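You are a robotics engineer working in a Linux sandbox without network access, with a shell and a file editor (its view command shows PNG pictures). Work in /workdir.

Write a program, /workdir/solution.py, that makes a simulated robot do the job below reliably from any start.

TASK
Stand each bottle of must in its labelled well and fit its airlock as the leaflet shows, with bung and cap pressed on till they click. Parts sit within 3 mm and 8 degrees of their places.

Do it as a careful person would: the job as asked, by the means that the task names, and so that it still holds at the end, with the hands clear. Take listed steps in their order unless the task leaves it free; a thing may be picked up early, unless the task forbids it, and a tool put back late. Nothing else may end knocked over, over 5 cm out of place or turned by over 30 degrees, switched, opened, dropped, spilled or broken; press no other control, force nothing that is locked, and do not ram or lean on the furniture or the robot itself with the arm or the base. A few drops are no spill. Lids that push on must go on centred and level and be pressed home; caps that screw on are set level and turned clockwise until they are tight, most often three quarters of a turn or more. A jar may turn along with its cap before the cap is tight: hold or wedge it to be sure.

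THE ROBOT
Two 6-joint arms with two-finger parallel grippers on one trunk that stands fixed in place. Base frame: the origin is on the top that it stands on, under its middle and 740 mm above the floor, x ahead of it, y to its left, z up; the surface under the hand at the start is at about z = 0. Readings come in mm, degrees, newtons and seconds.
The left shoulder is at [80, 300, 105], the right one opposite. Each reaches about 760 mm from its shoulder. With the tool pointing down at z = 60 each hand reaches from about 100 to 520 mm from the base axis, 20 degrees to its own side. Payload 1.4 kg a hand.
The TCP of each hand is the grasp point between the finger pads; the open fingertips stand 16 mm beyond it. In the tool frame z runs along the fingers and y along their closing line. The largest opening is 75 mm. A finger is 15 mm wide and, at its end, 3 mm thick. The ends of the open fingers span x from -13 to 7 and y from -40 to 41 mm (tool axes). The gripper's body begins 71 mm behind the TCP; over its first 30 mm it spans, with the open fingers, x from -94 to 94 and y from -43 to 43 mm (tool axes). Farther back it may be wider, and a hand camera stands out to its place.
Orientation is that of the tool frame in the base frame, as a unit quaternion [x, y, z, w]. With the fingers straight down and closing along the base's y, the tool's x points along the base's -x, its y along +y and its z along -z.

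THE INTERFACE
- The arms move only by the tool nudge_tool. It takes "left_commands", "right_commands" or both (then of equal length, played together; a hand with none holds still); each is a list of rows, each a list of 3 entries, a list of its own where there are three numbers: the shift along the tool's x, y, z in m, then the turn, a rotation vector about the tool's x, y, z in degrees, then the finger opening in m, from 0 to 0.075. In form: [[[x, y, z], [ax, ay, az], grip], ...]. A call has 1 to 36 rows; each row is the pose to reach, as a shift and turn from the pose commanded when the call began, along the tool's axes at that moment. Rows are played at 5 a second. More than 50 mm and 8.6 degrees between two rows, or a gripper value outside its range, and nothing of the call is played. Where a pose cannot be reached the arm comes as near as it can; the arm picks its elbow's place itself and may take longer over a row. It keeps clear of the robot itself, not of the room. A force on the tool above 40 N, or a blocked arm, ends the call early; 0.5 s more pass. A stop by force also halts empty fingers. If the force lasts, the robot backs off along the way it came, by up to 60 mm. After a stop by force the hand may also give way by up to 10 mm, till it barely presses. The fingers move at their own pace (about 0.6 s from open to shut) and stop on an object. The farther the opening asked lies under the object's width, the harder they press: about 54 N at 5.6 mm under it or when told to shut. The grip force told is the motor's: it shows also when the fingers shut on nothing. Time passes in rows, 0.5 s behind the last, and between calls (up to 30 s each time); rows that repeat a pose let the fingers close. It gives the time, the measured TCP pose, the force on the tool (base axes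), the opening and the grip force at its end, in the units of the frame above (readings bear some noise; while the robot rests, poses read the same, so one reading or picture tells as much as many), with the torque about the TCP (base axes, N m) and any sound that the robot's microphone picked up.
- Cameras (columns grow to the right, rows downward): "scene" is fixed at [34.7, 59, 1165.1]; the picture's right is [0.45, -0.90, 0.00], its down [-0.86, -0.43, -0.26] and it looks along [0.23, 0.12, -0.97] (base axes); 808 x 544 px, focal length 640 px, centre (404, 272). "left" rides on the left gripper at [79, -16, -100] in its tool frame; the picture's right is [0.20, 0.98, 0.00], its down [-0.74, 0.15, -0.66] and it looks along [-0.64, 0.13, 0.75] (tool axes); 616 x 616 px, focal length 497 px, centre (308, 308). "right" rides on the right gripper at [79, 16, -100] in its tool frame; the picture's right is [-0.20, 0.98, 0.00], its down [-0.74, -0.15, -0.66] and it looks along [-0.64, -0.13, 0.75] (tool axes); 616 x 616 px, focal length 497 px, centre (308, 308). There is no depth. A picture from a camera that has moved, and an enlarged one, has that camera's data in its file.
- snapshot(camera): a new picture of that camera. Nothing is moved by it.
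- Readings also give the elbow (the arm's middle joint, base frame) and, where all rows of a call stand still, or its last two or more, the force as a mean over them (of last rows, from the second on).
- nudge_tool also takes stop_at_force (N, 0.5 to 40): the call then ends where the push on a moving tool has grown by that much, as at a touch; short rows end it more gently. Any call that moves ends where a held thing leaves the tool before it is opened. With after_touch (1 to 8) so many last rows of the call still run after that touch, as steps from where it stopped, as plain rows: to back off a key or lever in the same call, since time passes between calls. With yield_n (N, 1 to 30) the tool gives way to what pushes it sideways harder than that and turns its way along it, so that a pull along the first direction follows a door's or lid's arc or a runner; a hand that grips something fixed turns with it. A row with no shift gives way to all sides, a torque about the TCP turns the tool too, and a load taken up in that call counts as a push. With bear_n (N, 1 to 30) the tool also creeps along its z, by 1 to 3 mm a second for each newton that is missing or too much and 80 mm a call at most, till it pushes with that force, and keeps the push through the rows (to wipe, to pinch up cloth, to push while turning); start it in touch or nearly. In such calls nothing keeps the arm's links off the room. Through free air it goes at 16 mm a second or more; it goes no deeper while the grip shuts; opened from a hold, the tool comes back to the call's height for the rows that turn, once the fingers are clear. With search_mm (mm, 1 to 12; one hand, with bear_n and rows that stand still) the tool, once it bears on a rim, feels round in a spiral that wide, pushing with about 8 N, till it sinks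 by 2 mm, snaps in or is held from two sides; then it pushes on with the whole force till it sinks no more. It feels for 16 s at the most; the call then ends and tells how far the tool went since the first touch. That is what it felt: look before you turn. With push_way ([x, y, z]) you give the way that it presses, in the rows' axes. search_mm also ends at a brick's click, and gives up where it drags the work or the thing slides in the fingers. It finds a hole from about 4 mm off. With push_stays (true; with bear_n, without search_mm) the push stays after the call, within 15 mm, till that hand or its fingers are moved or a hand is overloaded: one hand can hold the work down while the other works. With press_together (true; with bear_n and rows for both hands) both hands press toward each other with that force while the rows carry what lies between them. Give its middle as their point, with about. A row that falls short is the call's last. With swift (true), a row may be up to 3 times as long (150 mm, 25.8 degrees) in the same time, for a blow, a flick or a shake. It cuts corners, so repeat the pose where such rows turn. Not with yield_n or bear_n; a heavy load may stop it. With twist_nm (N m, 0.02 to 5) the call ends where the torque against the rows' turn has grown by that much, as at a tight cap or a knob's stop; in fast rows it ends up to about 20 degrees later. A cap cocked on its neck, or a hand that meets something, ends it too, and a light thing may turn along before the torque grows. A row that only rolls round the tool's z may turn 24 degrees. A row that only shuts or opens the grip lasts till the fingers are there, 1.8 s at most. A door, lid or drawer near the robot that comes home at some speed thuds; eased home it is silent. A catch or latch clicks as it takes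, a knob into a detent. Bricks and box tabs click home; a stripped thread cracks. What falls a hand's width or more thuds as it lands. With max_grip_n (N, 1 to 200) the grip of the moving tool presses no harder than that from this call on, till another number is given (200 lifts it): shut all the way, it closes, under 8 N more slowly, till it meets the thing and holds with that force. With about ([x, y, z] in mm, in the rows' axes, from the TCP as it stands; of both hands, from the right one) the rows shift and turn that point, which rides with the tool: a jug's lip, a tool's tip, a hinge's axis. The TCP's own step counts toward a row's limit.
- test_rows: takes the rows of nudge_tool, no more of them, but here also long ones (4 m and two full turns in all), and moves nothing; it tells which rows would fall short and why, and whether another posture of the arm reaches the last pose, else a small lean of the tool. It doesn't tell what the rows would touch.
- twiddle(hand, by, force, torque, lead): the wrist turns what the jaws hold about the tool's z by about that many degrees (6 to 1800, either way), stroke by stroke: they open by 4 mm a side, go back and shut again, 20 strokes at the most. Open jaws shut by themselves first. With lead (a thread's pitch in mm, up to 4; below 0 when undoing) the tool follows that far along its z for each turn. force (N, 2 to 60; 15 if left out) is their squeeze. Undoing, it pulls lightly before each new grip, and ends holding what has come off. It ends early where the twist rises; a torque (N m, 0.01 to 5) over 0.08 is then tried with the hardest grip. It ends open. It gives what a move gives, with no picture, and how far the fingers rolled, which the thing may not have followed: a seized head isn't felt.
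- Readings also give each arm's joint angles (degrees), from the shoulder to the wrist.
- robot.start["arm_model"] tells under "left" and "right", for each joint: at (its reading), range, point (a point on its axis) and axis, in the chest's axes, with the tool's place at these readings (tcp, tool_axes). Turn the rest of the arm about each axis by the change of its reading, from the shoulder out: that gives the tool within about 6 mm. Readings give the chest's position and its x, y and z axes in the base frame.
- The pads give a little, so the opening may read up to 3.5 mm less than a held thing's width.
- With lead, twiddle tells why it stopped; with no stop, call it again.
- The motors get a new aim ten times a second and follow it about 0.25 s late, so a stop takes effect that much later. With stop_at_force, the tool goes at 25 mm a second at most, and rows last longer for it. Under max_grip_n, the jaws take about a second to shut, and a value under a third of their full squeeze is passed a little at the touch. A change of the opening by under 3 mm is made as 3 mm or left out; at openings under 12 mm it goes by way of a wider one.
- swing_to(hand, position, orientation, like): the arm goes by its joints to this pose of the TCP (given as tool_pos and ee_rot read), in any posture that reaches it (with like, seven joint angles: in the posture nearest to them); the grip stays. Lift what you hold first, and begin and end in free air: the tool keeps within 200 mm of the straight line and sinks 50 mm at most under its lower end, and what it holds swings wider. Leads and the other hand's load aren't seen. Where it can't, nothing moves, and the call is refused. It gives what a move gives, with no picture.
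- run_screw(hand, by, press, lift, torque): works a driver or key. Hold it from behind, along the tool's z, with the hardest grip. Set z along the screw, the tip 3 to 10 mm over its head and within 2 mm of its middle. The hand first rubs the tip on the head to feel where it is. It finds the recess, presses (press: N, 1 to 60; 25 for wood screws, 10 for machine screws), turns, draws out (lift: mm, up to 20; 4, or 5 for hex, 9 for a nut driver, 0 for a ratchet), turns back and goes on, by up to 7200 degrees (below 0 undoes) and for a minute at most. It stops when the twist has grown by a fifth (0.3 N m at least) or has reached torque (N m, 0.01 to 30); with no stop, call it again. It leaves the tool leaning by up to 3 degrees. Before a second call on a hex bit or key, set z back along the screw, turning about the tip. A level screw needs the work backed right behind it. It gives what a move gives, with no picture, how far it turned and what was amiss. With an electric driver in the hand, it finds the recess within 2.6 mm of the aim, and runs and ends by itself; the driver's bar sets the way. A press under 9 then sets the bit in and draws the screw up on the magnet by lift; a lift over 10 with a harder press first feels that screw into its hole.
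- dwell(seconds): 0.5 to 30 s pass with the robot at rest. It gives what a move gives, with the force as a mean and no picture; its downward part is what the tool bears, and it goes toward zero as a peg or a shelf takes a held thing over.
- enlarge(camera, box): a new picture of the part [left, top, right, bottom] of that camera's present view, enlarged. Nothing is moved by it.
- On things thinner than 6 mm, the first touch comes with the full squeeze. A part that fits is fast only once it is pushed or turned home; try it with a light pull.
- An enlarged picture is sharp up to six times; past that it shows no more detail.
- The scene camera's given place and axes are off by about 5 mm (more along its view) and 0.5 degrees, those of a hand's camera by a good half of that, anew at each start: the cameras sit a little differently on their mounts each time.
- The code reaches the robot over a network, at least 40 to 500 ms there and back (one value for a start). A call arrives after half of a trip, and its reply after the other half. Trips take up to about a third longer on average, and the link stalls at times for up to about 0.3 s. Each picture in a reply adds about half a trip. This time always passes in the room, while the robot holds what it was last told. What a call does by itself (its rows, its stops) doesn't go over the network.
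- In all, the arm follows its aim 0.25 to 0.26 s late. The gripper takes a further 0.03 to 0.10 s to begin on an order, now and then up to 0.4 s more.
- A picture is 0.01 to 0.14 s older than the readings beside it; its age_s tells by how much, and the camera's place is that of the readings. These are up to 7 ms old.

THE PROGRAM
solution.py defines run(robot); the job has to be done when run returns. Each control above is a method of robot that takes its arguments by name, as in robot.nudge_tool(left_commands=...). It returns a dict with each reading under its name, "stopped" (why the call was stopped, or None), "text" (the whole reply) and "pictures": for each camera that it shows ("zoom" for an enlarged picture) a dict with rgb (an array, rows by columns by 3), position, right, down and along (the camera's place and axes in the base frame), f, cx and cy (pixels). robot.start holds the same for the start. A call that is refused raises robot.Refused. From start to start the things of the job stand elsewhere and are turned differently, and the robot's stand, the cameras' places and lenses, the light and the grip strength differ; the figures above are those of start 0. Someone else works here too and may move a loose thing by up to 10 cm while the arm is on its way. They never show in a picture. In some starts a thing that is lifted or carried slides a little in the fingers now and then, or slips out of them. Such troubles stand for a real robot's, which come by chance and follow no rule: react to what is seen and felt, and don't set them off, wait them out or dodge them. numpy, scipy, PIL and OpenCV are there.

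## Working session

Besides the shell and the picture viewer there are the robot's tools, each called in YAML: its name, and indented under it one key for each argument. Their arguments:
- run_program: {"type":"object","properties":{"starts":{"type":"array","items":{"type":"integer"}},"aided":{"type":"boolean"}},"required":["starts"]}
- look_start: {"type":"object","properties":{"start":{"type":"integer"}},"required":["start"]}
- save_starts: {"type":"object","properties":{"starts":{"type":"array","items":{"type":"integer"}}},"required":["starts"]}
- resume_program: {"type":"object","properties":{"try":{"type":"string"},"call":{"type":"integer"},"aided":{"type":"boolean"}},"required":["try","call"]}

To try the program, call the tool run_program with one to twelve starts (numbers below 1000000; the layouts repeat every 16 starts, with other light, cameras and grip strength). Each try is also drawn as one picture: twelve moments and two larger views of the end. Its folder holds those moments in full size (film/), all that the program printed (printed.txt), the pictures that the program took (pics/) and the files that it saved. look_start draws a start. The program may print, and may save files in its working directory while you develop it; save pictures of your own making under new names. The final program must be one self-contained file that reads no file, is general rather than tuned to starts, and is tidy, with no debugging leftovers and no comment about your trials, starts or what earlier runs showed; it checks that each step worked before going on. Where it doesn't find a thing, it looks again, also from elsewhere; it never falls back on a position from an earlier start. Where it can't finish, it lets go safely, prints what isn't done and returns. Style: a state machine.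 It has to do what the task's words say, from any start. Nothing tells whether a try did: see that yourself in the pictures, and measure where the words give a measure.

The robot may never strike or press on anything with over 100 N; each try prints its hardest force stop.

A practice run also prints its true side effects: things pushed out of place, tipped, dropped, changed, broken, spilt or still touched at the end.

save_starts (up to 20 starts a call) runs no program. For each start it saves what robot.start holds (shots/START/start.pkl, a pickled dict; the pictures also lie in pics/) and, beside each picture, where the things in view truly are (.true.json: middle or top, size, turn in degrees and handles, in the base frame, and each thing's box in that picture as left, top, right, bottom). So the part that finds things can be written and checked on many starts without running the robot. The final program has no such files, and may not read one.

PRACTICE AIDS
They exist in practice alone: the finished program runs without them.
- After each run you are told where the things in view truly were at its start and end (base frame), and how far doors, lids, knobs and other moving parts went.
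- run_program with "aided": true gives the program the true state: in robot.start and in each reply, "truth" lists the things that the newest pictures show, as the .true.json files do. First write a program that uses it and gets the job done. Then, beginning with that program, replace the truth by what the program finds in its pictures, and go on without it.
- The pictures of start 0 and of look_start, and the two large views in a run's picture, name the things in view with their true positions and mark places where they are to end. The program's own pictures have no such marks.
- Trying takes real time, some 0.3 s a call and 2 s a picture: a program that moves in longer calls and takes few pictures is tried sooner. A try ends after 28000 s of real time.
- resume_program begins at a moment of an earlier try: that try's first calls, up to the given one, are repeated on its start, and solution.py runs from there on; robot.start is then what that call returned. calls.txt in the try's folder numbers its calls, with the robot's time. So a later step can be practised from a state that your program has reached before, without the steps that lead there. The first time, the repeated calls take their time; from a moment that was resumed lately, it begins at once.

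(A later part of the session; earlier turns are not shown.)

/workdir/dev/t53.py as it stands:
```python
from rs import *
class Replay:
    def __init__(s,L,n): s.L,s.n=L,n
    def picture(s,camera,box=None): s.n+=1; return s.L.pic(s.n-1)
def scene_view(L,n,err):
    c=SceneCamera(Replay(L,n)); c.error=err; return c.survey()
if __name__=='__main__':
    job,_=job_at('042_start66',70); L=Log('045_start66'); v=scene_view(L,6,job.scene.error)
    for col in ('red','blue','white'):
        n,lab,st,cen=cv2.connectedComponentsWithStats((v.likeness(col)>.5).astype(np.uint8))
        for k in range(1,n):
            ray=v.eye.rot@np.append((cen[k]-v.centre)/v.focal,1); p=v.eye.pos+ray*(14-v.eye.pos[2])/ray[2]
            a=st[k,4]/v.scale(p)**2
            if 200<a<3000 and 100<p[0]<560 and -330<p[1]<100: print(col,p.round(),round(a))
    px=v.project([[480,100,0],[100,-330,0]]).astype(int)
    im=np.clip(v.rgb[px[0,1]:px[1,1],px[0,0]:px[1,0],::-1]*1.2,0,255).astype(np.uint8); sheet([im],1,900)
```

```bash
cd /workdir && cat src/77_world.py src/78_choose.py
```

```text
# ---------------------------------------------------------------------------------------------
# The map of the table
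# ---------------------------------------------------------------------------------------------

TABLE = lattice(range(30, 720, 3), range(-780, 880, 3), [0])
CELLS = spaced(TABLE, 30) + 20 * UP


def within_reach(hand):
    """For each cell, how well this hand could work there, from 0 to 1."""
    reach = norm(CELLS - arm_root(hand))
    return (CELLS[:, 0] > 50) * (reach > 140) * np.clip((720 - reach) / 200, 0, 1)


def near(places, distance):
    """Which cells lie within this distance of any of the places."""
    return (norm((CELLS[:, None] - np.reshape(places, (-1, 3)))[..., :2]) < distance).any(1)


def cells_shown(view):
    return view.covers(CELLS) & view.shows(view.project(CELLS[:, None] + arc(20, 0, count=6))).all(1)


def parking_places(arm, eye, aside, above):
    """Joint angles that hold an arm so far to its own side and its hand so high, and the cells that each hides from eye."""
    q = np.array(list(itertools.product(range(-50, 51, 25), range(-60, 1, 15), range(35, 136, 25),
                                        range(-70, 51, 30), REST[4:5], REST[5:])), float)
    centres, radii = body_balls(arm.hand, q, hand_balls(arm.hand, WIDE_OPEN)[::3])
    x, y, z = centres[..., 0], centres[..., 1] * SIDE[arm.hand], centres[..., 2]
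    fine = ((x - radii > -300) & (x + radii < 480) & (y - radii > aside) & (y + radii < 415)).all(1)
    fine &= ((z - radii)[:, :16] > above).all(1) & arm.usable(q, 6.0) & (q[:, 1:4].sum(1) > 15)
    offsets = centres[fine] - eye
    along = offsets @ unit(CELLS - eye).T
    return q[fine], (norm(offsets)[..., None] ** 2 - along ** 2 < (radii[:, None] + 15) ** 2).any(1)


def hulls_of(things):
    return [cloud for thing in things for cloud in thing.hulls()]


def grounded(view, thing):
    """A thing found in a view, set square on the table where its line of sight meets it."""
    pose = view.eye @ thing.pose
    pivot = pose.along(thing.shape.pivot)
    if pose.axis[2] < UPRIGHT:
        rest = resting(thing.shape, pose.axis)
    else:
        rest = Pose(np.zeros(3), about(2, heading(pose.rot[:, 0])))
    ray, centre = pivot - view.eye.pos, rest.along(thing.shape.pivot)
    shift = pivot + (centre[2] - pivot[2]) / min(ray[2], -0.2 * norm(ray)) * ray - centre
    return replace(thing, pose=rest.shifted(shift * [1, 1, 0]), blur=view.blur(pivot), overhead=not view.close)


def same(thing, other):
    gate = 6 + 1.5 * np.hypot(thing.blur, other.blur)
    return (thing.stray or thing.lying == other.lying) and any(
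        norm(pose.along(thing.shape.top / 2) - other.middle) < gate for pose in look_alikes(thing.shape, thing.pose))


def apart(things):
    """The things without those that take up the place of one before them."""
    kept = []
    for thing in things:
        if all(norm((thing.middle - other.middle)[:2]) > 1.5 * min(thing.shape.radius, 30) for other in kept):
            kept.append(thing)
    return kept


def combined(new, old):
    """One thing from two sightings of it; the sharper one tells its place, unless it is much the poorer."""
    sharper, other = (new, old) if new.blur <= old.blur else (old, new)
    sharper = other if other.lying and other.quality > 1.6 * sharper.quality else sharper
    return replace(sharper, quality=max(new.quality, old.quality), overhead=new.overhead or old.overhead)


class World:
    """What stands where: the holder with what is built in its wells, and everything else.
    interest: for each cell, how likely it is to hide something; fallen: the names of pieces that may lie anyhow."""

    def __init__(self, leaflet=None):
        self.leaflet, self.holder = leaflet, None
        self.others, self.taken = [], []
        self.wells = {}
        self.built = dict.fromkeys(FLAVOURS, 0)
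        self.misses, self.fallen = [], set()
        self.interest = np.maximum(*map(within_reach, SIDE))

    @contextmanager
    def grown(self, flavours, height):
        """Within this block these stacks count as built up to so many pieces."""
        built = self.built
        self.built = {**built, **dict.fromkeys(flavours, height)}
        try:
            yield
        finally:
            self.built = built

    def name(self, flavour, step):
        return STEPS[step] if step else flavour

    def seat(self, flavour, step):
        height = WELL_FLOOR + PIECES[self.name(flavour, step)].seat
        return Pose(self.holder.pose.apply([self.wells[flavour], 0, height]))

    def support(self, flavour, step):
        """The thing on which the piece of this step sits."""
        step -= 1 + (STEPS[step] == "cap")
        return self.holder if step < 0 else Thing(self.name(flavour, step), self.seat(flavour, step))

    def standing_on(self, flavour, step):
        """What already stands on that thing."""
        return self.stack(flavour)[3:] if step else self.stacks()

    def stack(self, flavour):
        return [Thing(self.name(flavour, step), self.seat(flavour, step)) for step in range(self.built[flavour])]

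    def stacks(self, without=None):
        return [thing for flavour in FLAVOURS if flavour != without for thing in self.stack(flavour)]

    def things(self, without=None):
        """Everything but one loose thing, or but the stack of one flavour."""
        return [thing for thing in [self.leaflet, self.holder, *self.others, *self.stacks(without)]
                if thing not in (None, without)]

    def loose(self, *names):
        return [thing for thing in self.others if thing.name in names]

    def likeliest(self, name):
        return sorted(self.loose(name), key=self.trust, reverse=True)[:self.expected(name)]

    def expected(self, name):
        """How many things of this name should lie about."""
        return KINDS[name].count - sum(thing.name == name for thing in self.stacks())

    def missing(self):
        """The names of the things that are not all known for sure."""
        names = [name for name in PIECES if sum(self.trust(thing) > 0.3 for thing in self.loose(name)) < self.expected(name)]
        return names if self.holder is not None and self.holder.quality > 0.55 else names + ["holder"]

    def doubtful(self):
        """The things that may be among the missing ones."""
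        missing = self.missing()
        return [thing for thing in self.things() if thing.name in missing and (thing is self.holder or self.trust(thing) <= 0.3)]

    def sides(self):
        """The range of y that is known to be free of walls."""
        things = [thing for thing in self.loose(*PIECES) + self.taken if thing.quality > 0.4]
        ends = [thing.middle[1] + way * (45 if thing.stray else 130) for thing in things for way in (-1, 1)]
        return min([-430.0] + ends), max([430.0] + ends)

    def trust(self, thing):
        """Things that a hand has looked for in vain count less."""
        return thing.quality * 0.6 ** sum(name == thing.name and norm(place - thing.middle) < 20
                                          for name, place in self.misses)

    def take(self, thing):
        self.others.remove(thing)
        self.taken.append(thing)

    def lose(self, thing):
        """Strikes out a thing that a hand has not found in its place."""
        self.others.remove(thing)
        self.misses.append((thing.name, thing.middle))
        self.interest[near(thing.middle, 130)] = 3.0

    def hide_fixed(self, view, above=0.0):
        """Masks what has been built, and the leaflet, which shows pictures of the pieces, above a share of its height."""
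        if self.leaflet is not None:
            view.hide([self.leaflet.pose.apply(easel_face((-210, 210), (above, 1)))], 6)
        view.hide(hulls_of(self.stacks()), 8)

    def undisturbed(self, view, thing):
        """Whether a sighting is of a thing that cannot have fallen."""
        return thing.name not in self.fallen or any(same(replace(thing, blur=view.blur(thing.middle)), old)
                                                    for old in self.loose(thing.name) if not old.stray)

    def strays(self, view, known):
        """The fallen pieces that a view shows besides the known things."""
        found = []
        for name in filter(self.expected, self.fallen & set(BODY_COLOURS)):
            with view.masking():
                self.hide_fixed(view, 0.0 if name == "cup" else 0.18)
                view.hide(hulls_of([thing for thing in known if thing.quality > 0.5] + self.loose(*FLAVOURS)), 2)
                found += detect_strays(view, name)
        return found

    def spot(self, view):
        """Notes with a view the things that it shows, in its camera's axes."""
        places = TABLE[view.covers(TABLE + 20 * UP)]
        with view.masking():
            self.hide_fixed(view)
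            holders = detect(view, [KINDS["holder"]], places, 0.25)[:1]
            with view.masking():
                view.hide(hulls_of(holders + [self.holder] * bool(self.wells)))
                racks = detect(view, [KINDS["rack"]], places, 0.2)
            kinds = [KINDS[name] for name in FLAVOURS] + [LYING[name] for name in FLAVOURS if name in self.fallen]
            bottles = detect(view, [kind for kind in kinds if self.expected(kind.name)], places, 0.15)
            with view.masking():
                view.hide(hulls_of(bottles), 2)
                parts = detect(view, [kind for kind in PART_KINDS if self.expected(kind.name)], places, 0.25)
            for thing in holders + bottles + parts if view.close else ():
                thing.pose = locate(view, thing.shape, thing.pose, 6.0, 3.0).pose
        parts = [thing for thing in parts if self.undisturbed(view, thing)]
        parts += self.strays(view, parts)
        view.found = [replace(thing, pose=view.eye.inverse() @ thing.pose) for thing in racks + holders + bottles + parts]
        view.maps.clear()

    def merge(self, view):
        """Keeps the likeliest of the things that a view shows and of those known before."""
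        found = [grounded(view, thing) for thing in view.found]
        for thing in found:
            if thing.name == "holder":
                self.merge_holder(thing)
        with view.masking():
            self.hide_fixed(view)
            for name in ("rack", *PIECES):
                things = [thing for thing in found if thing.name == name]
                for old in self.loose(name):
                    twin = next((thing for thing in things if same(thing, old)), None)
                    if twin is not None:
                        things.remove(twin)
                    elif name in PIECES and (view.close or old.overhead) and self.in_plain_sight(view, old):
                        old.quality *= 0.5
                    self.others[self.others.index(old)] = old if twin is None else combined(twin, old)
                ranked = apart(sorted(self.loose(name) + things, key=self.trust, reverse=True))
                self.others = [thing for thing in self.others if thing.name != name]
                self.others += [thing for rank, thing in enumerate(ranked) if self.trust(thing)
                                > (0.15 if rank < self.expected(name) else 0.45 if name in PIECES else 1.0)]
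            view.hide(hulls_of(self.loose(*FLAVOURS)))
            self.interest[cells_shown(view)] *= 0.25 if view.close else np.clip(view.blur(CELLS.mean(0)) / 25, 0.1, 0.7)
            self.interest[view.covers(CELLS)] *= 0.4 if view.close else 1.0

    def in_plain_sight(self, view, thing):
        points = np.vstack(thing.hulls())
        nearer = [other for other in self.things(thing) if other.shape in (BOTTLE, HOLDER)
                  and norm(other.middle - view.eye.pos) < norm(thing.middle - view.eye.pos)]
        with view.masking():
            view.hide(hulls_of(nearer), 2)
            return (view.covers(points) & view.shows(view.project(points))).mean() > 0.95

    def merge_holder(self, new):
        """The holder is taken to be elsewhere only if it shows there well, or better than before."""
        old = self.holder or new
        if new.pose.rot[:, 0] @ old.pose.rot[:, 0] < 0:
            new.pose = new.pose @ Pose(np.zeros(3), about(2, 180.0))
        if same(new, old) and angle_between(new.pose.rot[:, 0], old.pose.rot[:, 0]) < 6:
            self.holder = combined(new, old)
        elif new.quality > min(old.quality, 0.55):
            self.holder = new

    def review(self, view):
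        self.spot(view)
        self.merge(view)

    def read_wells(self, view):
        """Learns which must belongs in which well, if enough of the labels show."""
        with view.masking():
            view.hide(hulls_of(self.loose(*PIECES)), 4)
            result = locate(view, HOLDER, self.holder.pose, 14.0, 2.0)
            wells = read_labels(view, result.pose) if result.support > 0.6 else {}
        if len(wells) >= (2 if view.close and self.holder.quality > 0.55 else 3):
            spare = iter(well for well in WELLS if well not in wells.values())
            self.wells = {flavour: wells[flavour] if flavour in wells else next(spare) for flavour in FLAVOURS}
            self.holder.quality = max(self.holder.quality, 0.7)


# ---------------------------------------------------------------------------------------------
# Choosing the next move
# ---------------------------------------------------------------------------------------------

RELAY_COST = 14.0
WEAK_PRESS_COSTS = ((24.0, 60.0), (30.0, 15.0), (39.0, 3.0))


@dataclass
class Move:
    """A thing goes from one stance to another: onto the stack of a flavour, or to a spot on the table."""
    thing: Thing
    pick: Stance
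    put: Stance
    goal: Pose
    flavour: str
    cost: float


def least_cost(ways):
    return min([stance.cost for stance in ways.values()], default=99.0)


def cheapest(moves):
    return min(moves, key=lambda move: move.cost, default=None)


class Planner:
    def __init__(self, world, hands):
        self.world, self.hands = world, hands
        self.tried = []

    def room(self, side, without=None, other=None, wary=False):
        """other: balls that stand for the other arm; by default it is taken as it is."""
        other = self.hands[OTHER[side]].body() if other is None else other
        return Room(self.hands[side].arm, self.world.things(without), other, self.world.sides(), wary)

    def free_room(self, side, without=None, wary=False):
        """The room for an arm once the other is parked."""
        return self.room(side, without, arm_balls(OTHER[side], self.hands[OTHER[side]].parking, 3), wary)

    def lookouts(self, stance, flavour):
        """Joint angles from which the other hand can watch a bottle go into its well, best first."""
        side, seat = OTHER[stance.hand], self.world.seat(flavour, 0)
        tools = stance.tool, stance.tool.shifted(50 * UP), backed(stance.tool, RETREAT)
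        room = self.room(side, other=np.vstack([arm_balls(stance.hand, inverse(stance.hand, tool.pos, tool.rot), 3)
                                                for tool in tools]))
        points = np.vstack([seat.apply(np.vstack([arc(38, 34, count=8), arc(25, 75, count=4), arc(25, 125, count=4)])),
                            self.world.holder.pose.apply(lattice((-140, -48, 48, 140), (-46, 46), [44]))])
        return viewpoints(room, self.hands[side].camera, points, (25, 55))

    def ways(self, piece, pose, without, moves, **options):
        """The stances of both hands at a place."""
        found = {}
        for side in SIDE:
            found.update(stances(self.free_room(side, without), piece, pose, moves, self.tried, **options))
        return found

    def picks(self, thing):
        """The stances in which a thing can be taken; where they are all poor, also those with little room."""
        piece, found = piece_of(thing), {}
        rounds = [(STAND_OFF, False, 0.0), (CLOSE_OFF, False, 6.0), (CLOSE_OFF, True, 20.0)]
        for stand_off, cramped, extra in rounds[:2 + (thing.stray or thing.lying)]:
            if least_cost(found) > RELAY_COST + extra * cramped:
                for key, stance in self.ways(piece, thing.pose, thing, pick_moves(stand_off), cramped=cramped).items():
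                    stance.cost += extra
                    found[key] = min(found.get(key, stance), stance, key=lambda option: option.cost)
        return found

    def seatings(self, flavour, step):
        piece = PIECES[self.world.name(flavour, step)]
        found = self.ways(piece, self.world.seat(flavour, step), flavour, fit_moves(piece),
                          tilts=TILTS[(TILTS > 10) & (TILTS < 96)])
        rooms = {side: self.free_room(side, flavour) for side in SIDE}
        for stance in found.values():
            stance.cost += min(((stance.tilt - 32) / 12) ** 2, 25.0 if piece.clicks else 6.0)
            for force, cost in WEAK_PRESS_COSTS if piece.clicks else ():
                stance.cost += cost * (not rooms[stance.hand].lets_press(stance.tool, force))
        for side in SIDE if step == 0 else ():
            own = sorted((stance for stance in found.values() if stance.hand == side), key=lambda stance: stance.cost)
            rating = max([rating for rating, _ in self.lookouts(own[0], flavour)] if own else [], default=0.0)
            for stance in own:
                stance.cost += 50.0 * max(0.55 - rating, 0.0)
        return found

    def urgent_first(self, flavours, step):
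        """The stacks in the order of how much harder they get once the others have grown."""
        losses = {}
        for flavour in flavours:
            now = least_cost(self.seatings(flavour, step))
            with self.world.grown(set(flavours) - {flavour}, step + 1):
                losses[flavour] = least_cost(self.seatings(flavour, step)) - now + 0.1 * now
        return sorted(flavours, key=losses.get, reverse=True)

    def spots(self, thing):
        """Free places on the table, well apart, those that both arms reach easily first."""
        low, high = self.world.sides()
        places = lattice(range(130, 560, 20), np.arange(low + 130, high - 129, 20), [15])
        space = np.min([self.free_room(side, thing).distances(places).min(1) for side in SIDE], 0)
        reaches = np.array([norm(places - arm_root(side)) for side in SIDE])
        cost = (np.maximum(110 - space, 0) + 0.5 * np.maximum(reaches.max(0) - 440, 0)
                + np.maximum(260 - reaches.min(0), 0))
        cost[space < thing.shape.radius + 30] = np.inf
        chosen = []
        while len(chosen) < 10 and np.isfinite(cost.min()):
            chosen.append(places[cost.argmin()] * [1, 1, 0])
            cost[norm(places - places[cost.argmin()]) < 75] = np.inf
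        return chosen

    def relays(self, thing):
        """The poses in which a thing could be set down and taken anew, each with its stances.
        A cup is safer lying than standing on its stem; the other pieces are safer upright.
        An upside-down piece is let go once it will drop on its side."""
        piece, rests, found = piece_of(thing), [Pose(np.zeros(3))], []
        if thing.shape is CUP or thing.lying:
            rests += [resting(thing.shape, leaning(yaw, 90 + 15 * thing.upside_down), 0.0) for yaw in range(0, 360, 45)]
        if thing.upside_down and thing.shape is not CUP:
            rests.append(resting(thing.shape, -UP))
        for spot, rest in itertools.product(self.spots(thing), rests):
            ways = self.ways(piece, rest.shifted(spot), thing, pick_moves(STAND_OFF), spins=SPINS[::2])
            for stance in ways.values():
                stance.cost += 6.0 * ((thing.shape is CUP) == (rest is rests[0]))
            found.append((rest.shifted(spot), ways))
        return found

    def best_move(self, thing, picks, flavour, seatings, step):
        """The direct move of a thing, or None."""
        goal = self.world.seat(flavour, step)
        return cheapest(Move(thing, picks[key], seatings[key], goal, flavour, picks[key].cost + seatings[key].cost)
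                        for key in picks if key in seatings and piece_of(thing) is PIECES[thing.name])

    def relayed_move(self, thing, picks, seatings):
        """The first move of the best way by one or more spots on the table, or None."""
        relays = [(pose, ways) for pose, ways in self.relays(thing) if ways]
        remaining, moves = {key: stance.cost for key, stance in seatings.items()}, []
        for _ in range(3):
            onward = [min([ways[key].cost + remaining[key] for key in ways if key in remaining], default=np.inf)
                      for _, ways in relays]
            for (pose, ways), rest in zip(relays, onward):
                for key, put in ways.items():
                    cost = put.cost + RELAY_COST + rest
                    remaining[key] = min(remaining.get(key, np.inf), cost)
                    if key in picks and np.isfinite(cost):
                        moves.append(Move(thing, picks[key], put, pose, None, picks[key].cost + cost))
        return cheapest(moves)

    def laying(self, thing, picks):
        """The best move of a thing to a spot on the table from one of these stances, or None."""
        return cheapest(Move(thing, picks[key], ways[key], pose, None, picks[key].cost + ways[key].cost)
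                        for pose, ways in self.relays(thing) for key in picks if key in ways)

    def timely_move(self):
        """A move that brings a piece in before the stacks bar the way to it, or None."""
        for step, name in list(enumerate(STEPS))[1:]:
            for thing in self.world.likeliest(name):
                picks = self.picks(thing)
                with self.world.grown(FLAVOURS, step):
                    later = least_cost(self.picks(thing))
                    move = self.laying(thing, picks) if later > least_cost(picks) + RELAY_COST else None
                if move is not None and move.cost + RELAY_COST < later:
                    return move
        return None

    def choose(self, flavours, step):
        """The next move towards giving these stacks the piece of this step, or None."""
        move = None if self.world.stacks() else self.timely_move()
        if move is not None:
            return move
        for flavour in self.urgent_first(flavours, step):
            name, seatings = self.world.name(flavour, step), self.seatings(flavour, step)
            picks = {thing: self.picks(thing) for thing in self.world.likeliest(name)}
            moves = [self.best_move(thing, picks[thing], flavour, seatings, step) for thing in picks]
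            if seatings and not any(move and move.cost < RELAY_COST for move in moves):
                moves += [self.relayed_move(thing, picks[thing], seatings) for thing in picks if picks[thing]]
            if any(moves):
                return min(filter(None, moves), key=lambda move: move.cost + 4 * (1 - self.world.trust(move.thing)))
        return None
```

```bash
cd /workdir && cat src/80_hand.py
```

```text
# ---------------------------------------------------------------------------------------------
# A hand that steers by its camera
# ---------------------------------------------------------------------------------------------

FULL_GRIP, HARDEST_PUSH = 60.0, 42.0


def surroundings(shape, pose, margin):
    """Points that frame a shape with some room round it."""
    cloud = pose.apply(np.vstack(shape.hulls()))
    return np.vstack([cloud + margin * way for way in np.vstack([np.eye(3), -np.eye(3)])])


def carried_to(tool, held, goal):
    """The tool pose nearest in turn to tool that puts a held thing (in tool axes) on goal's axis and foot."""
    rot = aligning((tool @ held).axis, goal.axis) @ tool.rot
    return Pose(goal.pos - rot @ held.pos, rot)


def squared(pose):
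    """The same turned solid, with its y as near the tool's y as can be."""
    x = unit(np.cross([0, 1, 0], pose.axis))
    return Pose(pose.pos, np.column_stack([x, np.cross(pose.axis, x), pose.axis]))


def plain(result, shape):
    """Whether enough of a fitted outline lies on edges."""
    return result.support >= (0.4 if shape.top == BOTTLE.top else 0.55)


def sure(result, shape, what):
    if not plain(result, shape):
        raise Setback(f"{what} is not to be seen where it should be")
    return result.pose


def sought(view, shape, pose, spread, lean):
    return locate(view, shape, pose, spread, 3.0) if spread > 10 else track(view, shape, pose, spread, lean)


class Site:
    """The thing below a seat, with its pose as the hand that works there finds it."""

    def __init__(self, hand, below, seat, standing, around):
        """below, seat, the things standing on below and those around it are as on the map."""
        self.hand, self.name, self.shape = hand, below.name, hand.piece.below
        self.pose, self.seat = below.pose, below.pose.local(seat.pos)
        self.cover = [below.pose.local(cloud) for cloud in hulls_of(standing)]
        self.around = [cloud - below.pose.pos for cloud in hulls_of(around)]
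        self.eye = None

    def over(self, gap):
        return Pose(self.pose.apply(self.seat + gap * UP), self.pose.rot)

    def frame(self, pose, margin):
        if self.shape is HOLDER:
            return surroundings(HOLDER, pose, margin)
        return pose.apply(np.vstack([arc(22 + margin, self.shape.top + z) for z in (margin, -40)]))

    def mask_nearer(self, view):
        way = unit((view.eye.pos - self.pose.pos) * [1, 1, 0])
        view.hide([self.pose.pos + cloud for cloud in self.around if cloud.mean(0) @ way > 40], 2.0)

    def find_below(self, view, pose, spread, covered):
        """covered: the piece may hide too much of the thing below, which then is taken to have stayed."""
        view.hide([pose.apply(cloud) for cloud in self.cover], 3.0)
        result = sought(view, self.shape, pose, spread, 1.0)
        return pose if covered and not plain(result, self.shape) else sure(result, self.shape, f"the {self.name} below")

    def sight(self, name, shape, pose, spread, covered=False):
        """Finds a piece near pose and the thing below in one picture; returns the piece's pose."""
        view = self.hand.camera.look(np.vstack([surroundings(shape, pose, 8), self.frame(self.pose, spread + 3)]))
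        self.mask_nearer(view)
        pose = sure(track(view, shape, pose, 3.5, 2.0), shape, f"the {name}")
        view.hide([pose.apply(cloud) for cloud in shape.hulls()], 0.7)
        self.pose = self.find_below(view, self.pose, spread, covered)
        self.eye = self.pose.local(view.eye.pos) - self.seat
        return pose

    def miss(self, pose, height):
        """How far a point on a piece's axis is from its place, and the line of sight to it."""
        return self.over(height).local(pose.along(height)), unit(self.eye - height * UP)

    def beside(self, pose):
        """How far off the middle a bottle rests; its known height makes up for the camera's poor sense of distance."""
        miss, ray = self.miss(pose, 40.0)
        return (miss - np.clip(miss[2], -3, 3) / ray[2] * ray) * [1, 1, 0]


class WatchedSite(Site):
    """A site that the load hides from its own hand, so that the other hand looks on."""

    def __init__(self, hand, below, seat, standing, watcher):
        super().__init__(hand, below, seat, standing, [])
        self.watcher, self.seen = watcher, below.pose

    def sight(self, name, shape, pose, spread, covered=False):
        link = self.seen @ self.pose.inverse()
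        seen = link @ pose
        view = self.watcher.camera.look(np.vstack([surroundings(shape, seen, spread), self.frame(self.seen, spread)]))
        balls = arm_balls(self.hand.side, self.hand.arm.joints)
        view.hide_balls(np.column_stack([link.apply(balls[:, :3]), balls[:, 3]]), 0)
        seen = sure(sought(view, shape, seen, spread, 1.0), shape, f"the {name}")
        view.hide([seen.apply(cloud) for cloud in shape.hulls()], 1.5)
        for margin in (spread, 2.0)[spread < 10:]:
            with view.masking():
                self.seen = self.find_below(view, self.seen, margin, covered)
        self.pose = self.seen.turned(aligning(seen.axis, pose.axis), seen.pos).shifted(pose.pos - seen.pos)
        self.eye = self.seen.local(view.eye.pos) - self.seat
        return pose


class Hand:
    """load: the thing in its fingers, in tool axes; piece: how it holds that thing, or is about to."""

    def __init__(self, link, side):
        self.side = side
        self.arm = Arm(link, side)
        self.camera = HandCamera(self.arm)
        self.parking = REST
        self.load = self.piece = None

    def balls(self):
        balls = hand_balls(self.side, max(self.arm.opening, self.arm.grip))
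        return balls if self.load is None else np.vstack([balls, balls_of(self.load.shape, self.load.pose)])

    def body(self, every=3):
        """Balls that cover the arm and its load; every thins the hand's out."""
        balls = [arm_balls(self.side, self.arm.joints, every)]
        if self.load is not None:
            balls.append(balls_of(self.load.shape, self.arm.pose @ self.load.pose))
        return np.vstack(balls)

    def travel(self, room, goal):
        """Goes through free air to joint angles."""
        if np.isnan(goal).any():
            raise Setback(f"the {self.side} arm cannot reach there")
        if abs(goal - self.arm.joints).max() < 1.5:
            return
        full = self.load is not None and self.load.shape is BOTTLE
        upright = self.load.pose.axis if full and (self.arm.pose @ self.load.pose).axis[2] > UPRIGHT else None
        for widest, widening in TRANSIT_GAPS:
            corners = route(room, self.arm.joints, goal, self.balls(), upright, widest, widening)
            if corners is not None:
                return self.arm.follow(timed(corners, (4.0 if full else 6.0) * min(widest / 24, 1.0)))
        raise NoWay(f"no free way for the {self.side} arm")

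    def reachable(self, tool, centre):
        """The tool's pose, pitched a little about centre if a joint would otherwise pass its limit."""
        options = [tool.turned(turn(angle * tool.rot[:, 1]), centre) for angle in (0, 1.5, -1.5, 3, -3, 5, -5, 7, -7)]
        return next((option for option in options if self.arm.slack(self.arm.solve(option)) > 0.5), tool)

    def steer(self, tool, point, step, free=True):
        """Goes to a pose, with most care for one point (in tool axes)."""
        goal = tool.apply(point)
        tool = self.reachable(tool, goal)
        if norm(self.arm.pose.apply(point) - goal) > 4.0 or self.arm.pose.apart(tool)[1] > 2.0:
            self.arm.glide(tool, step, free)
        self.arm.trim(point, goal, free)
        if free and norm(self.arm.pose.apply(point) - goal) > 10.0:
            raise Setback(f"the {self.side} hand does not get where it is sent")

    def withdraw(self, distance):
        """Draws the fingers back along their length, or as near to that as the joints allow."""
        here = self.arm.pose
        goals = [self.reachable(goal, goal.pos) for share, up in ((1.0, 0.0), (0.7, 0.5), (0.5, 0.0), (0.0, 0.6))
                 for goal in [backed(here, share * distance).shifted(up * distance * UP)]]
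        goal = next(filter(self.arm.can_glide, goals), None)
        if goal is not None:
            self.arm.glide(goal)

    def rise(self, shift, free=True):
        """Returns how far the hand has stayed behind."""
        goal = self.arm.pose.shifted(shift)
        self.arm.glide(self.reachable(goal, goal.pos), free=free)
        return norm(goal.pos - self.arm.pose.pos)

    # -- Taking a thing

    def find(self, thing):
        """The pose of a thing of the map, as this hand finds it."""
        if thing.stray:
            found = tumbled(self.camera.look(surroundings(thing.shape, thing.pose, 30)), thing.name, thing.middle)
            if found.quality < 0.45:
                raise Setback(f"the {thing.name} is not to be seen where it should be")
            return found.pose
        view = self.camera.look()
        result = either_way(view, thing.shape, thing.pose, 14 + thing.blur, 8 if thing.lying else 3)
        pose = sure(result, thing.shape, f"the {thing.name}")
        if thing.shape is BOTTLE and not thing.lying and not could_hold(view, pose, thing.name):
            raise Setback(f"that bottle does not hold the {thing.name} must")
        return pose

    def straddle(self, name, shape, pose, grip):
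        """Brings the open fingers round a piece, of which shape shows; returns its pose."""
        piece, start = self.piece, self.arm.pose
        for distance, tolerance in ((30, 5.0), (0, 1.8)):
            for _ in range(4):
                goal = backed(carried_to(start, grip, pose), distance)
                pad = grip.along(piece.height)
                self.steer(goal, pad, 12.0)
                view = self.camera.look(surroundings(shape, pose, 10))
                pose = sure(track(view, shape, pose), shape, f"the {name}")
                miss = self.arm.pose.local(pose.along(piece.height)) - pad - distance * UP
                if norm(miss) < tolerance:
                    break
        return pose

    def shut(self, name, pose):
        """Shuts the fingers on the piece at pose."""
        piece = self.piece
        self.arm.set_grip(0.0, max_grip_n=piece.squeeze)
        self.arm.hold(4)
        held = self.arm.pose.inverse() @ pose
        self.arm.lever = held.along(piece.height) * [1, 0, 1]
        self.load = Thing(name, squared(held.shifted(self.arm.lever - held.along(piece.height))))
        if not self.holds():
            raise Setback(f"the fingers have not got the {name}")

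    def holds(self):
        return self.load is not None and 0.55 * self.piece.width < self.arm.opening < self.piece.width + 5

    def lift(self, height):
        pose = self.arm.pose @ self.load.pose
        goal = self.arm.pose.shifted(height * (pose.axis if pose.axis[2] > 0.98 else UP))
        if self.load.shape is BOTTLE:
            self.bear(self.piece.weight)
        self.arm.glide(self.reachable(goal, goal.pos))
        self.see_load()

    def outline(self):
        """The shape of the load; the rubber bung gives in the grip."""
        if not self.holds():
            raise Setback(f"the {self.load.name} has left the fingers")
        share = min((self.arm.opening + 1) / self.piece.width, 1.0)
        return Squeezed(BUNG, share) if self.load.shape is BUNG else self.load.shape

    def see_load(self):
        """Measures how the load lies in the fingers."""
        shape, pose = self.outline(), self.arm.pose @ self.load.pose
        view = self.camera.look(surroundings(shape, pose, 8))
        pose = sure(track(view, shape, pose, 3.5, 2.0), shape, f"the {self.load.name} in the hand")
        self.load.pose = squared(self.arm.pose.inverse() @ pose)

    # -- Putting it in its place

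    def measure(self, site, spread=4.0, inserted=False):
        """Where the load's foot is, from its seat."""
        shape = self.outline()
        shape = self.piece.shown if inserted and shape is self.load.shape else shape
        pose = site.sight(self.load.name, shape, self.arm.pose @ self.load.pose, spread, inserted)
        self.load.pose = squared(self.arm.pose.inverse() @ pose)
        return site.over(0).local(pose.pos)

    def depth(self, site):
        """How far the load has to rise to be well clear of its site."""
        return self.piece.clear + 15 - site.over(0).local((self.arm.pose @ self.load.pose).pos)[2]

    def lower(self, goal):
        """Takes the load to where it may touch something."""
        self.arm.glide(self.reachable(carried_to(self.arm.pose, self.load.pose, goal), goal.pos), 6.0, free=False)

    def hover(self, site, gap, tolerance, tries=5, inserted=False):
        """Centres the load over its seat; returns how far it is still off."""
        for _ in range(tries):
            self.steer(carried_to(self.arm.pose, self.load.pose, site.over(gap)), self.load.pose.pos, 8.0, not inserted)
            miss = self.measure(site, inserted=inserted) - gap * UP
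            if norm(miss[:2]) < tolerance and abs(miss[2]) < tolerance + 1.5:
                break
        return norm(miss[:2])

    def push(self, site, force):
        self.arm.bear(self.seated, force * site.pose.axis)

    def aim_at_seat(self, site):
        seat = site.over(0)
        self.seated = self.arm.solve(self.reachable(carried_to(self.arm.pose, self.load.pose, seat), seat.pos))

    def enter(self, site):
        """Dips the load a little way past the rim below; tells whether it went in."""
        piece = self.piece
        if self.hover(site, piece.entry + 3, 1.2 if piece.play else 0.8) > 2.5:
            raise Setback(f"the {self.load.name} will not stay over its seat")
        dipped = carried_to(self.arm.pose, self.load.pose, site.over(max(piece.entry - 9, 2)))
        self.steer(dipped, self.load.pose.pos, 6.0, False)
        return self.measure(site, inserted=True)[2] < piece.entry - 3

    def insert(self, site):
        """Lowers the load into its seat, as far as it goes without force."""
        piece = self.piece
        self.hover(site, piece.clear + 8, 4.0)
        if not any(self.enter(site) for _ in range(4)):
            raise Setback(f"the {self.load.name} stays on the rim")
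        gap = 4.0 * piece.play
        self.aim_at_seat(site)
        self.lower(site.over(gap))
        if not piece.play:
            self.push(site, 8.0 if piece.clicks else 5.0)
        if self.measure(site, 6.0, inserted=True)[2] > gap + (5.0 if piece.play or piece.clicks else 2.5):
            raise Setback(f"the {self.load.name} has not gone in")

    def centre(self, site):
        """Centres a load that sits with play. A bottle is set down; a bell drops the last bit."""
        if self.load.shape is not BOTTLE:
            self.hover(site, 2.5, 0.7, 4, inserted=True)
            return
        aside = np.zeros(3)
        for _ in range(4):
            goal = site.over(0).shifted(site.pose.rot @ aside)
            self.steer(carried_to(self.arm.pose, self.load.pose, goal.shifted(4 * goal.axis)), self.load.pose.pos, 6.0, False)
            self.lower(goal.shifted(-4 * goal.axis))
            self.measure(site, inserted=True)
            beside = site.beside(self.arm.pose @ self.load.pose)
            if norm(beside) < 1.0:
                break
            aside -= 0.85 * beside
        self.bear(0.0)

    def bear(self, weight):
        """Takes so much weight over from the table or the seat."""
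        self.arm.carry(weight)
        self.arm.bear(self.arm.joints)

    def press(self, site, clicks):
        """Pushes ever harder until there is a click beyond the count of clicks, then eases off."""
        self.arm.set_grip(0.0, max_grip_n=FULL_GRIP)
        for force in np.arange(15.0, HARDEST_PUSH + 1, 3.0):
            if self.arm.link.clicks == clicks:
                self.arm.stroke(self.seated, site.pose.axis, force)
        self.push(site, 1.0)

    def set_down(self, goal):
        """Lowers the load on to the table at goal; returns the pose in which it has come to rest."""
        self.see_load()
        self.steer(carried_to(self.arm.pose, self.load.pose, goal.shifted(12 * UP)), self.load.pose.pos, 8.0)
        for depth in range(-2, 20, 4):
            self.lower(goal.shifted(-depth * UP))
            if (self.arm.pose @ self.load.pose).pos[2] - goal.pos[2] > 4.0 - depth:
                break
        self.bear(0.0)
        return self.arm.pose @ self.load.pose

    def let_go(self):
        opening = self.piece.opening if self.load else max(self.arm.grip, self.arm.opening)
        self.load = None
        self.arm.carry(0.0)
        self.arm.set_grip(opening, max_grip_n=200)
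        self.arm.hold(2)

    def inspect(self, name, site):
        """The pose of a piece that should sit on a site, and whether it sits there well."""
        piece = PIECES[name]
        pose = site.sight(name, piece.shown, site.over(0), 5.0)
        miss, ray = site.miss(pose, piece.shown.above)
        slack = 2.5 * (piece.shape is BOTTLE)
        return pose, (norm(np.cross(miss, ray)) < 2.0 + slack and abs(miss @ ray) < 7.0 + slack
                      and angle_between(pose.axis, site.pose.axis) < 6.0)
```

```bash
cd /workdir && awk -F'[][]' '$2>=436 && $2<=640' runs/053_start197/dev.txt | grep -E "PRINT|MOVE|FOUND|MAP|find" | cut -c1-260 | head -70; cat dev/t57.py | head -40; ls runs/053_start197 runs/053_start197/fit | head -30
```

```text
[453]   MOVE bung [404. 123.  14.] left tilt 35 cost 0.0+0.1 -> plum [169. -23. 136.]
[458] PRINT Setback in fetch: the bung is not to be seen where it should be
[471]   MOVE bung [320. 128.  14.] left tilt 35 cost 0.0+0.1 -> plum [169. -23. 136.]
[476] PRINT Setback in fetch: the bung is not to be seen where it should be
[489]   MOVE bung [476. 118.  14.] left tilt 35 cost 0.0+0.1 -> plum [169. -23. 136.]
[494] PRINT Setback in fetch: the bung is not to be seen where it should be
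[527]   MOVE bung [334. 161.  14.] right tilt 35 cost 0.0+0.1 -> plum [169. -23. 136.]
[532] PRINT Setback in fetch: the bung is not to be seen where it should be
[618]   MOVE bung [333. 161.  16.] left tilt 91 cost 0.7+45.5 -> plum [169. -23. 136.]
[620]   FOUND bung [-1.8  2.  -1. ] lean [ 49.3 -22.6] blur 8.4
from t53 import *
import time
def look(job,L,n):
    job.link.readings=L.readings(n); job.scene.link=Replay(L,n); return job.look(job.scene)
def show(W): print('  ',' '.join('%s%s(%d,%d,%d)%.2f'%(t.name,'*'*int(t.stray)+('~%.0f/%.0f'%(angle_between(t.pose.axis,UP),heading(t.pose.axis)) if t.lying else ''),*t.middle,t.quality) for t in [W.holder]+W.others if t),W.missing())
if __name__=='__main__':
    for d in ([0,0,0],[10,40,0],[-60,-70,0]):
        job,L=job_at('042_start66',614); W=job.world; W.holder.pose=W.holder.pose.shifted(d); W.fallen.add('bell')
        v=look(job,L,615); t0=time.time(); W.review(v); print(d,[(t.name,round(t.quality,2)) for t in v.found],time.time()-t0); show(W)
        if not any(d):
            for t in W.loose('bell'): print({k:round(s.cost,1) for k,s in job.planner.picks(t).items()}); m=job.planner.choose(['grape'],3); print(m and (m.pick.hand,m.pick.tilt,m.cost,m.flavour))
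    job,_=job_at('042_start66',70); L=Log('046_start66'); W=job.world; W.fallen={'bung','cap','bell','cup'}
    W.others=[t for t in W.others if not(t.name=='cap' and t.middle[1]>-360 and t.middle[1]<-300 and 0)]
    n=[n for n,(c,k,r) in L.L.items() if c=='snapshot' and k['camera']=='scene'][-1]
    v=look(job,L,n); t0=time.time(); W.review(v); print(time.time()-t0); show(W)
runs/053_start197:
calls.txt
dev.txt
film
film.png
fit
log.pkl
map
pics
printed.txt
solution.py
state
views.pkl

runs/053_start197/fit:
0080.jpg
0114.jpg
0120.jpg
0133.jpg
0138.jpg
0143.jpg
0148.jpg
0152.jpg
0154.jpg
0157.jpg
0162.jpg
0164.jpg
0169.jpg
0175.jpg
0180.jpg
```

```bash
cd /workdir && grep -E "PRINT|MOVE" runs/053_start197/dev.txt | cut -c1-200 | head -30; cat runs/053_start197/printed.txt | tail -30 | cut -c1-300
```

```text
[131]   MOVE plum [212. 287.  71.] right tilt 70 cost 2.6+6.0 -> plum [169. -23.  10.]
[191]   MOVE quince [201. 109.  71.] left tilt 35 cost 0.0+0.1 -> quince [349. -89.  10.]
[207] PRINT Setback in carry: the left arm was stopped: stopped in row 16 (left hand): the held thing left the tool; the commanded pose is now the measured one
[235]   MOVE quince [409.  77.  30.] left tilt -56 cost 4.2+4.3 -> None [310. 322.   0.]
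[272]   MOVE quince [310. 323.  71.] left tilt 35 cost 0.0+0.1 -> quince [349. -89.  10.]
[340]   MOVE grape [448. 397.  71.] left tilt 35 cost 0.0+0.1 -> grape [259. -56.  10.]
[403]   MOVE bung [407. 196.  14.] left tilt 35 cost 0.0+0.1 -> quince [349. -89. 136.]
[453]   MOVE bung [404. 123.  14.] left tilt 35 cost 0.0+0.1 -> plum [169. -23. 136.]
[458] PRINT Setback in fetch: the bung is not to be seen where it should be
[471]   MOVE bung [320. 128.  14.] left tilt 35 cost 0.0+0.1 -> plum [169. -23. 136.]
[476] PRINT Setback in fetch: the bung is not to be seen where it should be
[489]   MOVE bung [476. 118.  14.] left tilt 35 cost 0.0+0.1 -> plum [169. -23. 136.]
[494] PRINT Setback in fetch: the bung is not to be seen where it should be
[527]   MOVE bung [334. 161.  14.] right tilt 35 cost 0.0+0.1 -> plum [169. -23. 136.]
[532] PRINT Setback in fetch: the bung is not to be seen where it should be
[618]   MOVE bung [333. 161.  16.] left tilt 91 cost 0.7+45.5 -> plum [169. -23. 136.]
[671]   MOVE bung [483. 115.  14.] left tilt -133 cost 3.9+8.1 -> None [290. 275.  23.]
[708]   MOVE bung [291. 262.  16.] left tilt 56 cost 6.7+4.0 -> grape [259. -56. 136.]
[755]   MOVE cup [ 238. -279.   32.] right tilt 28 cost 0.5+1.1 -> quince [349. -89. 144.]
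[795]   MOVE cup [ 210. -401.   32.] right tilt 28 cost 0.5+0.8 -> plum [169. -23. 144.]
[839]   MOVE cup [ 151. -281.   32.] left tilt -49 cost 23.5+2.4 -> None [313. 284.  17.]
[889]   MOVE cup [292. 263.  17.] left tilt 56 cost 3.8+5.5 -> grape [259. -56. 144.]
[931]   MOVE bell [ 545. -448.   17.] right tilt 35 cost 0.0+0.7 -> quince [349. -89. 178.]
[968]   MOVE bell [ 320. -237.   17.] right tilt 35 cost 0.2+0.6 -> grape [259. -56. 178.]
[1020]   MOVE bell [ 278. -186.   17.] left tilt 35 cost 0.9+0.1 -> plum [169. -23. 178.]
[1068]   MOVE cap [ 287. -538.   12.] right tilt 35 cost 0.0+0.1 -> quince [349. -89. 192.]
[1114]   MOVE cap [ 353. -360.   12.] right tilt 42 cost 0.1+0.7 -> plum [169. -23. 192.]
[1163]   MOVE cap [ 307. -456.   12.] right tilt 42 cost 0.2+0.7 -> grape [259. -56. 192.]
[1199] PRINT All three airlocks are fitted.
Setback in carry: the left arm was stopped: stopped in row 16 (left hand): the held thing left the tool; the commanded pose is now the measured one
Setback in fetch: the bung is not to be seen where it should be
Setback in fetch: the bung is not to be seen where it should be
Setback in fetch: the bung is not to be seen where it should be
Setback in fetch: the bung is not to be seen where it should be
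All three airlocks are fitted.
```

View /workdir/runs/053_start197/film.png

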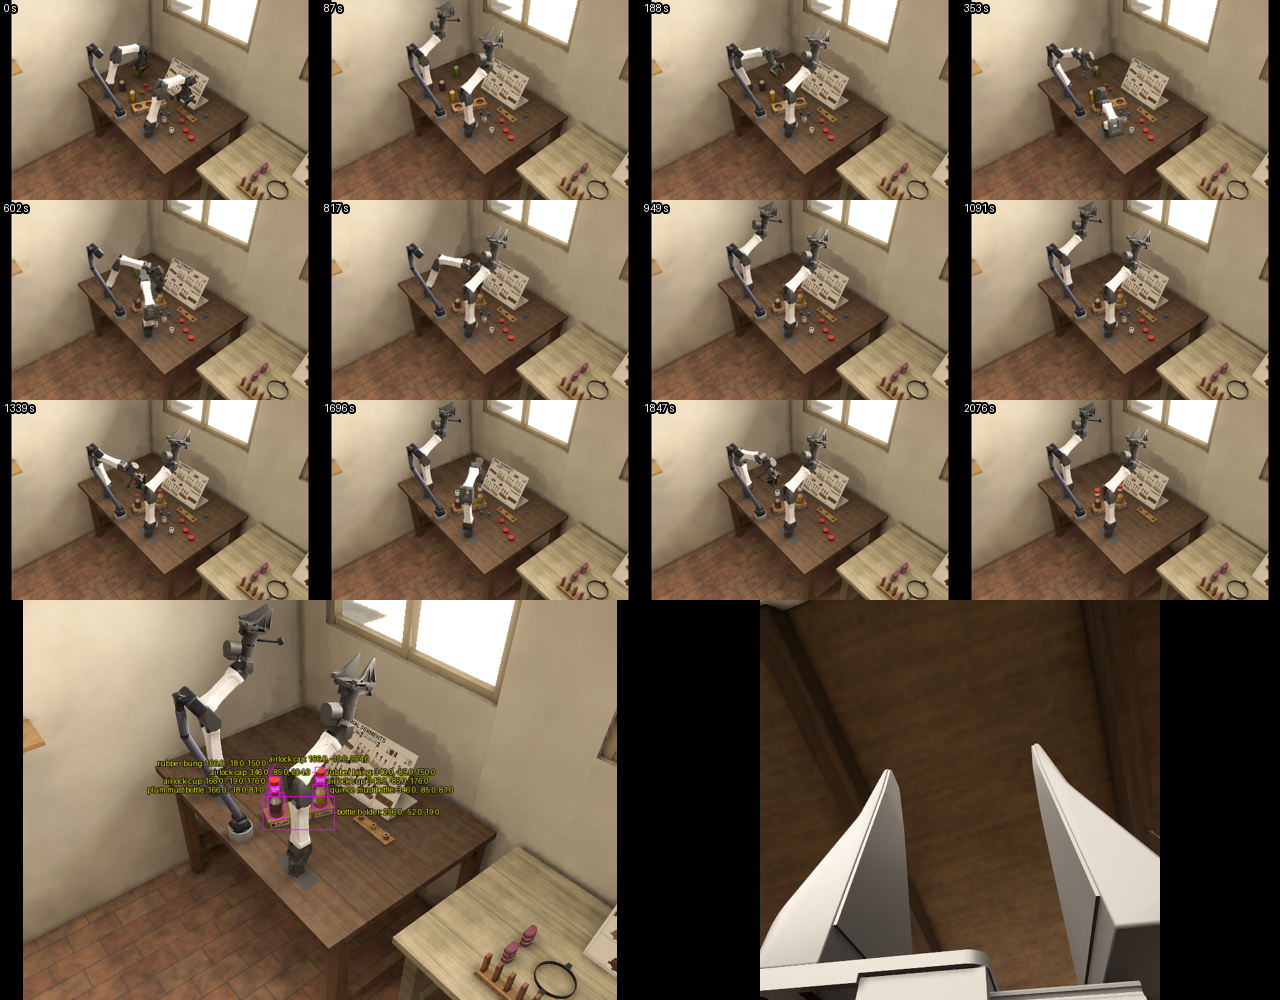

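```bash
cd /workdir && cat dev/x12.py; cat dev/x11.py; cat dev/rs.py; cat dev/ed.py; cat dev/build.py; cat dev/x6.py
```

```text
DUMP=False; KEEP_PICS=True
RESUME='050_start94/state/0236'
STOP_AT=('choose',lambda j: j.step>0)
DUMP=False; KEEP_PICS=True
_rnd=[None]; _todo={}
_tr=Hand.travel
def _travel(self,room,goal):
    n=self.load and self.load.name
    if _rnd[0] is None:
        _rnd[0]=np.random.default_rng(int(abs(self.arm.reading('tool_pos')[0])*1000)%9973)
        for k in FLAVOURS: _todo[k]=1
    if n in _todo and abs(goal-self.arm.joints).max()>10:
        del _todo[n]
        here=self.arm.pose; opts=[]
        for az in range(0,360,30):
            g=here.turned(turn(28*np.cross(UP,level(az))),here.pos)
            land=here.pos*[1,1,0]+np.outer([0,50,100],level(az))+30*UP
            if self.arm.can_glide(g) and room.gap(self.arm.solve(g),self.balls())>5: opts.append((min(room.distances(land).min(),70)+_rnd[0].uniform(0,20),az,g))
        if opts:
            g=max(opts,key=lambda o:o[0])[2]; self.arm.glide(g)
        self.arm.set_grip(75.0,max_grip_n=200); self.arm.carry(0.0); self.arm.hold(8)
        say('DROPPED',n,self.arm.pose.pos.round()); raise Setback('practice drop of the '+n)
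    return _tr(self,room,goal)
Hand.travel=_travel
STOP_AT=('choose',lambda j: j.step>0)
# a Job rebuilt offline from a try's saved state and readings
from off import *
from types import SimpleNamespace as NS
src=open('/workdir/dev/trace.py').read()
exec(src[src.index('def _enc'):src.index('def snap')]+src[src.index('def restore'):src.index('def dump_views')])
ST=pickle.load(open('/workdir/shots/0/start.pkl','rb'))
def job_at(run,n):
    L=Log(run); robot=NS(start=ST,Refused=KeyError,snapshot=lambda camera:ST)
    job=Job(robot); f=max(f for f in glob.glob(L.dir+'/state/*.pkl') if int(f[-8:-4])<=n)
    restore(job,f); job.link.readings=L.readings(n); return job,L
def nearest(job,h):
    a=job.hands[h].body(1); b=job.hands[OTHER[h]].body(1); d=norm(a[:,None,:3]-b[:,:3])-a[:,None,3]-b[:,3]
    i,j=np.unravel_index(d.argmin(),d.shape); return d.min(),i,len(a),a[i],j,b[j]
def sub(path,old,new,count=1):
    path='/workdir/'+path; s=open(path).read(); assert old in s,(path,old); open(path,'w').write(s.replace(old,new,count))
def cut(path,start,end,new):
    path='/workdir/'+path; s=open(path).read(); a=s.index(start); b=s.index(end,a+1) if end else len(s); open(path,'w').write(s[:a]+new+s[b:])
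import glob,sys
def build(tail=None,out='/workdir/solution.py'):
    s=''.join(open(f).read() for f in sorted(glob.glob('/workdir/src/*.py')))
    if tail: s+='\n\n'+''.join(open('/workdir/dev/'+t).read()+'\n' for t in tail)
    open(out,'w').write(s.rstrip()+'\n')
if __name__=='__main__':
    build(None,'/workdir/dev/sol.py'); build(sys.argv[1:] or None)
DUMP=True
```

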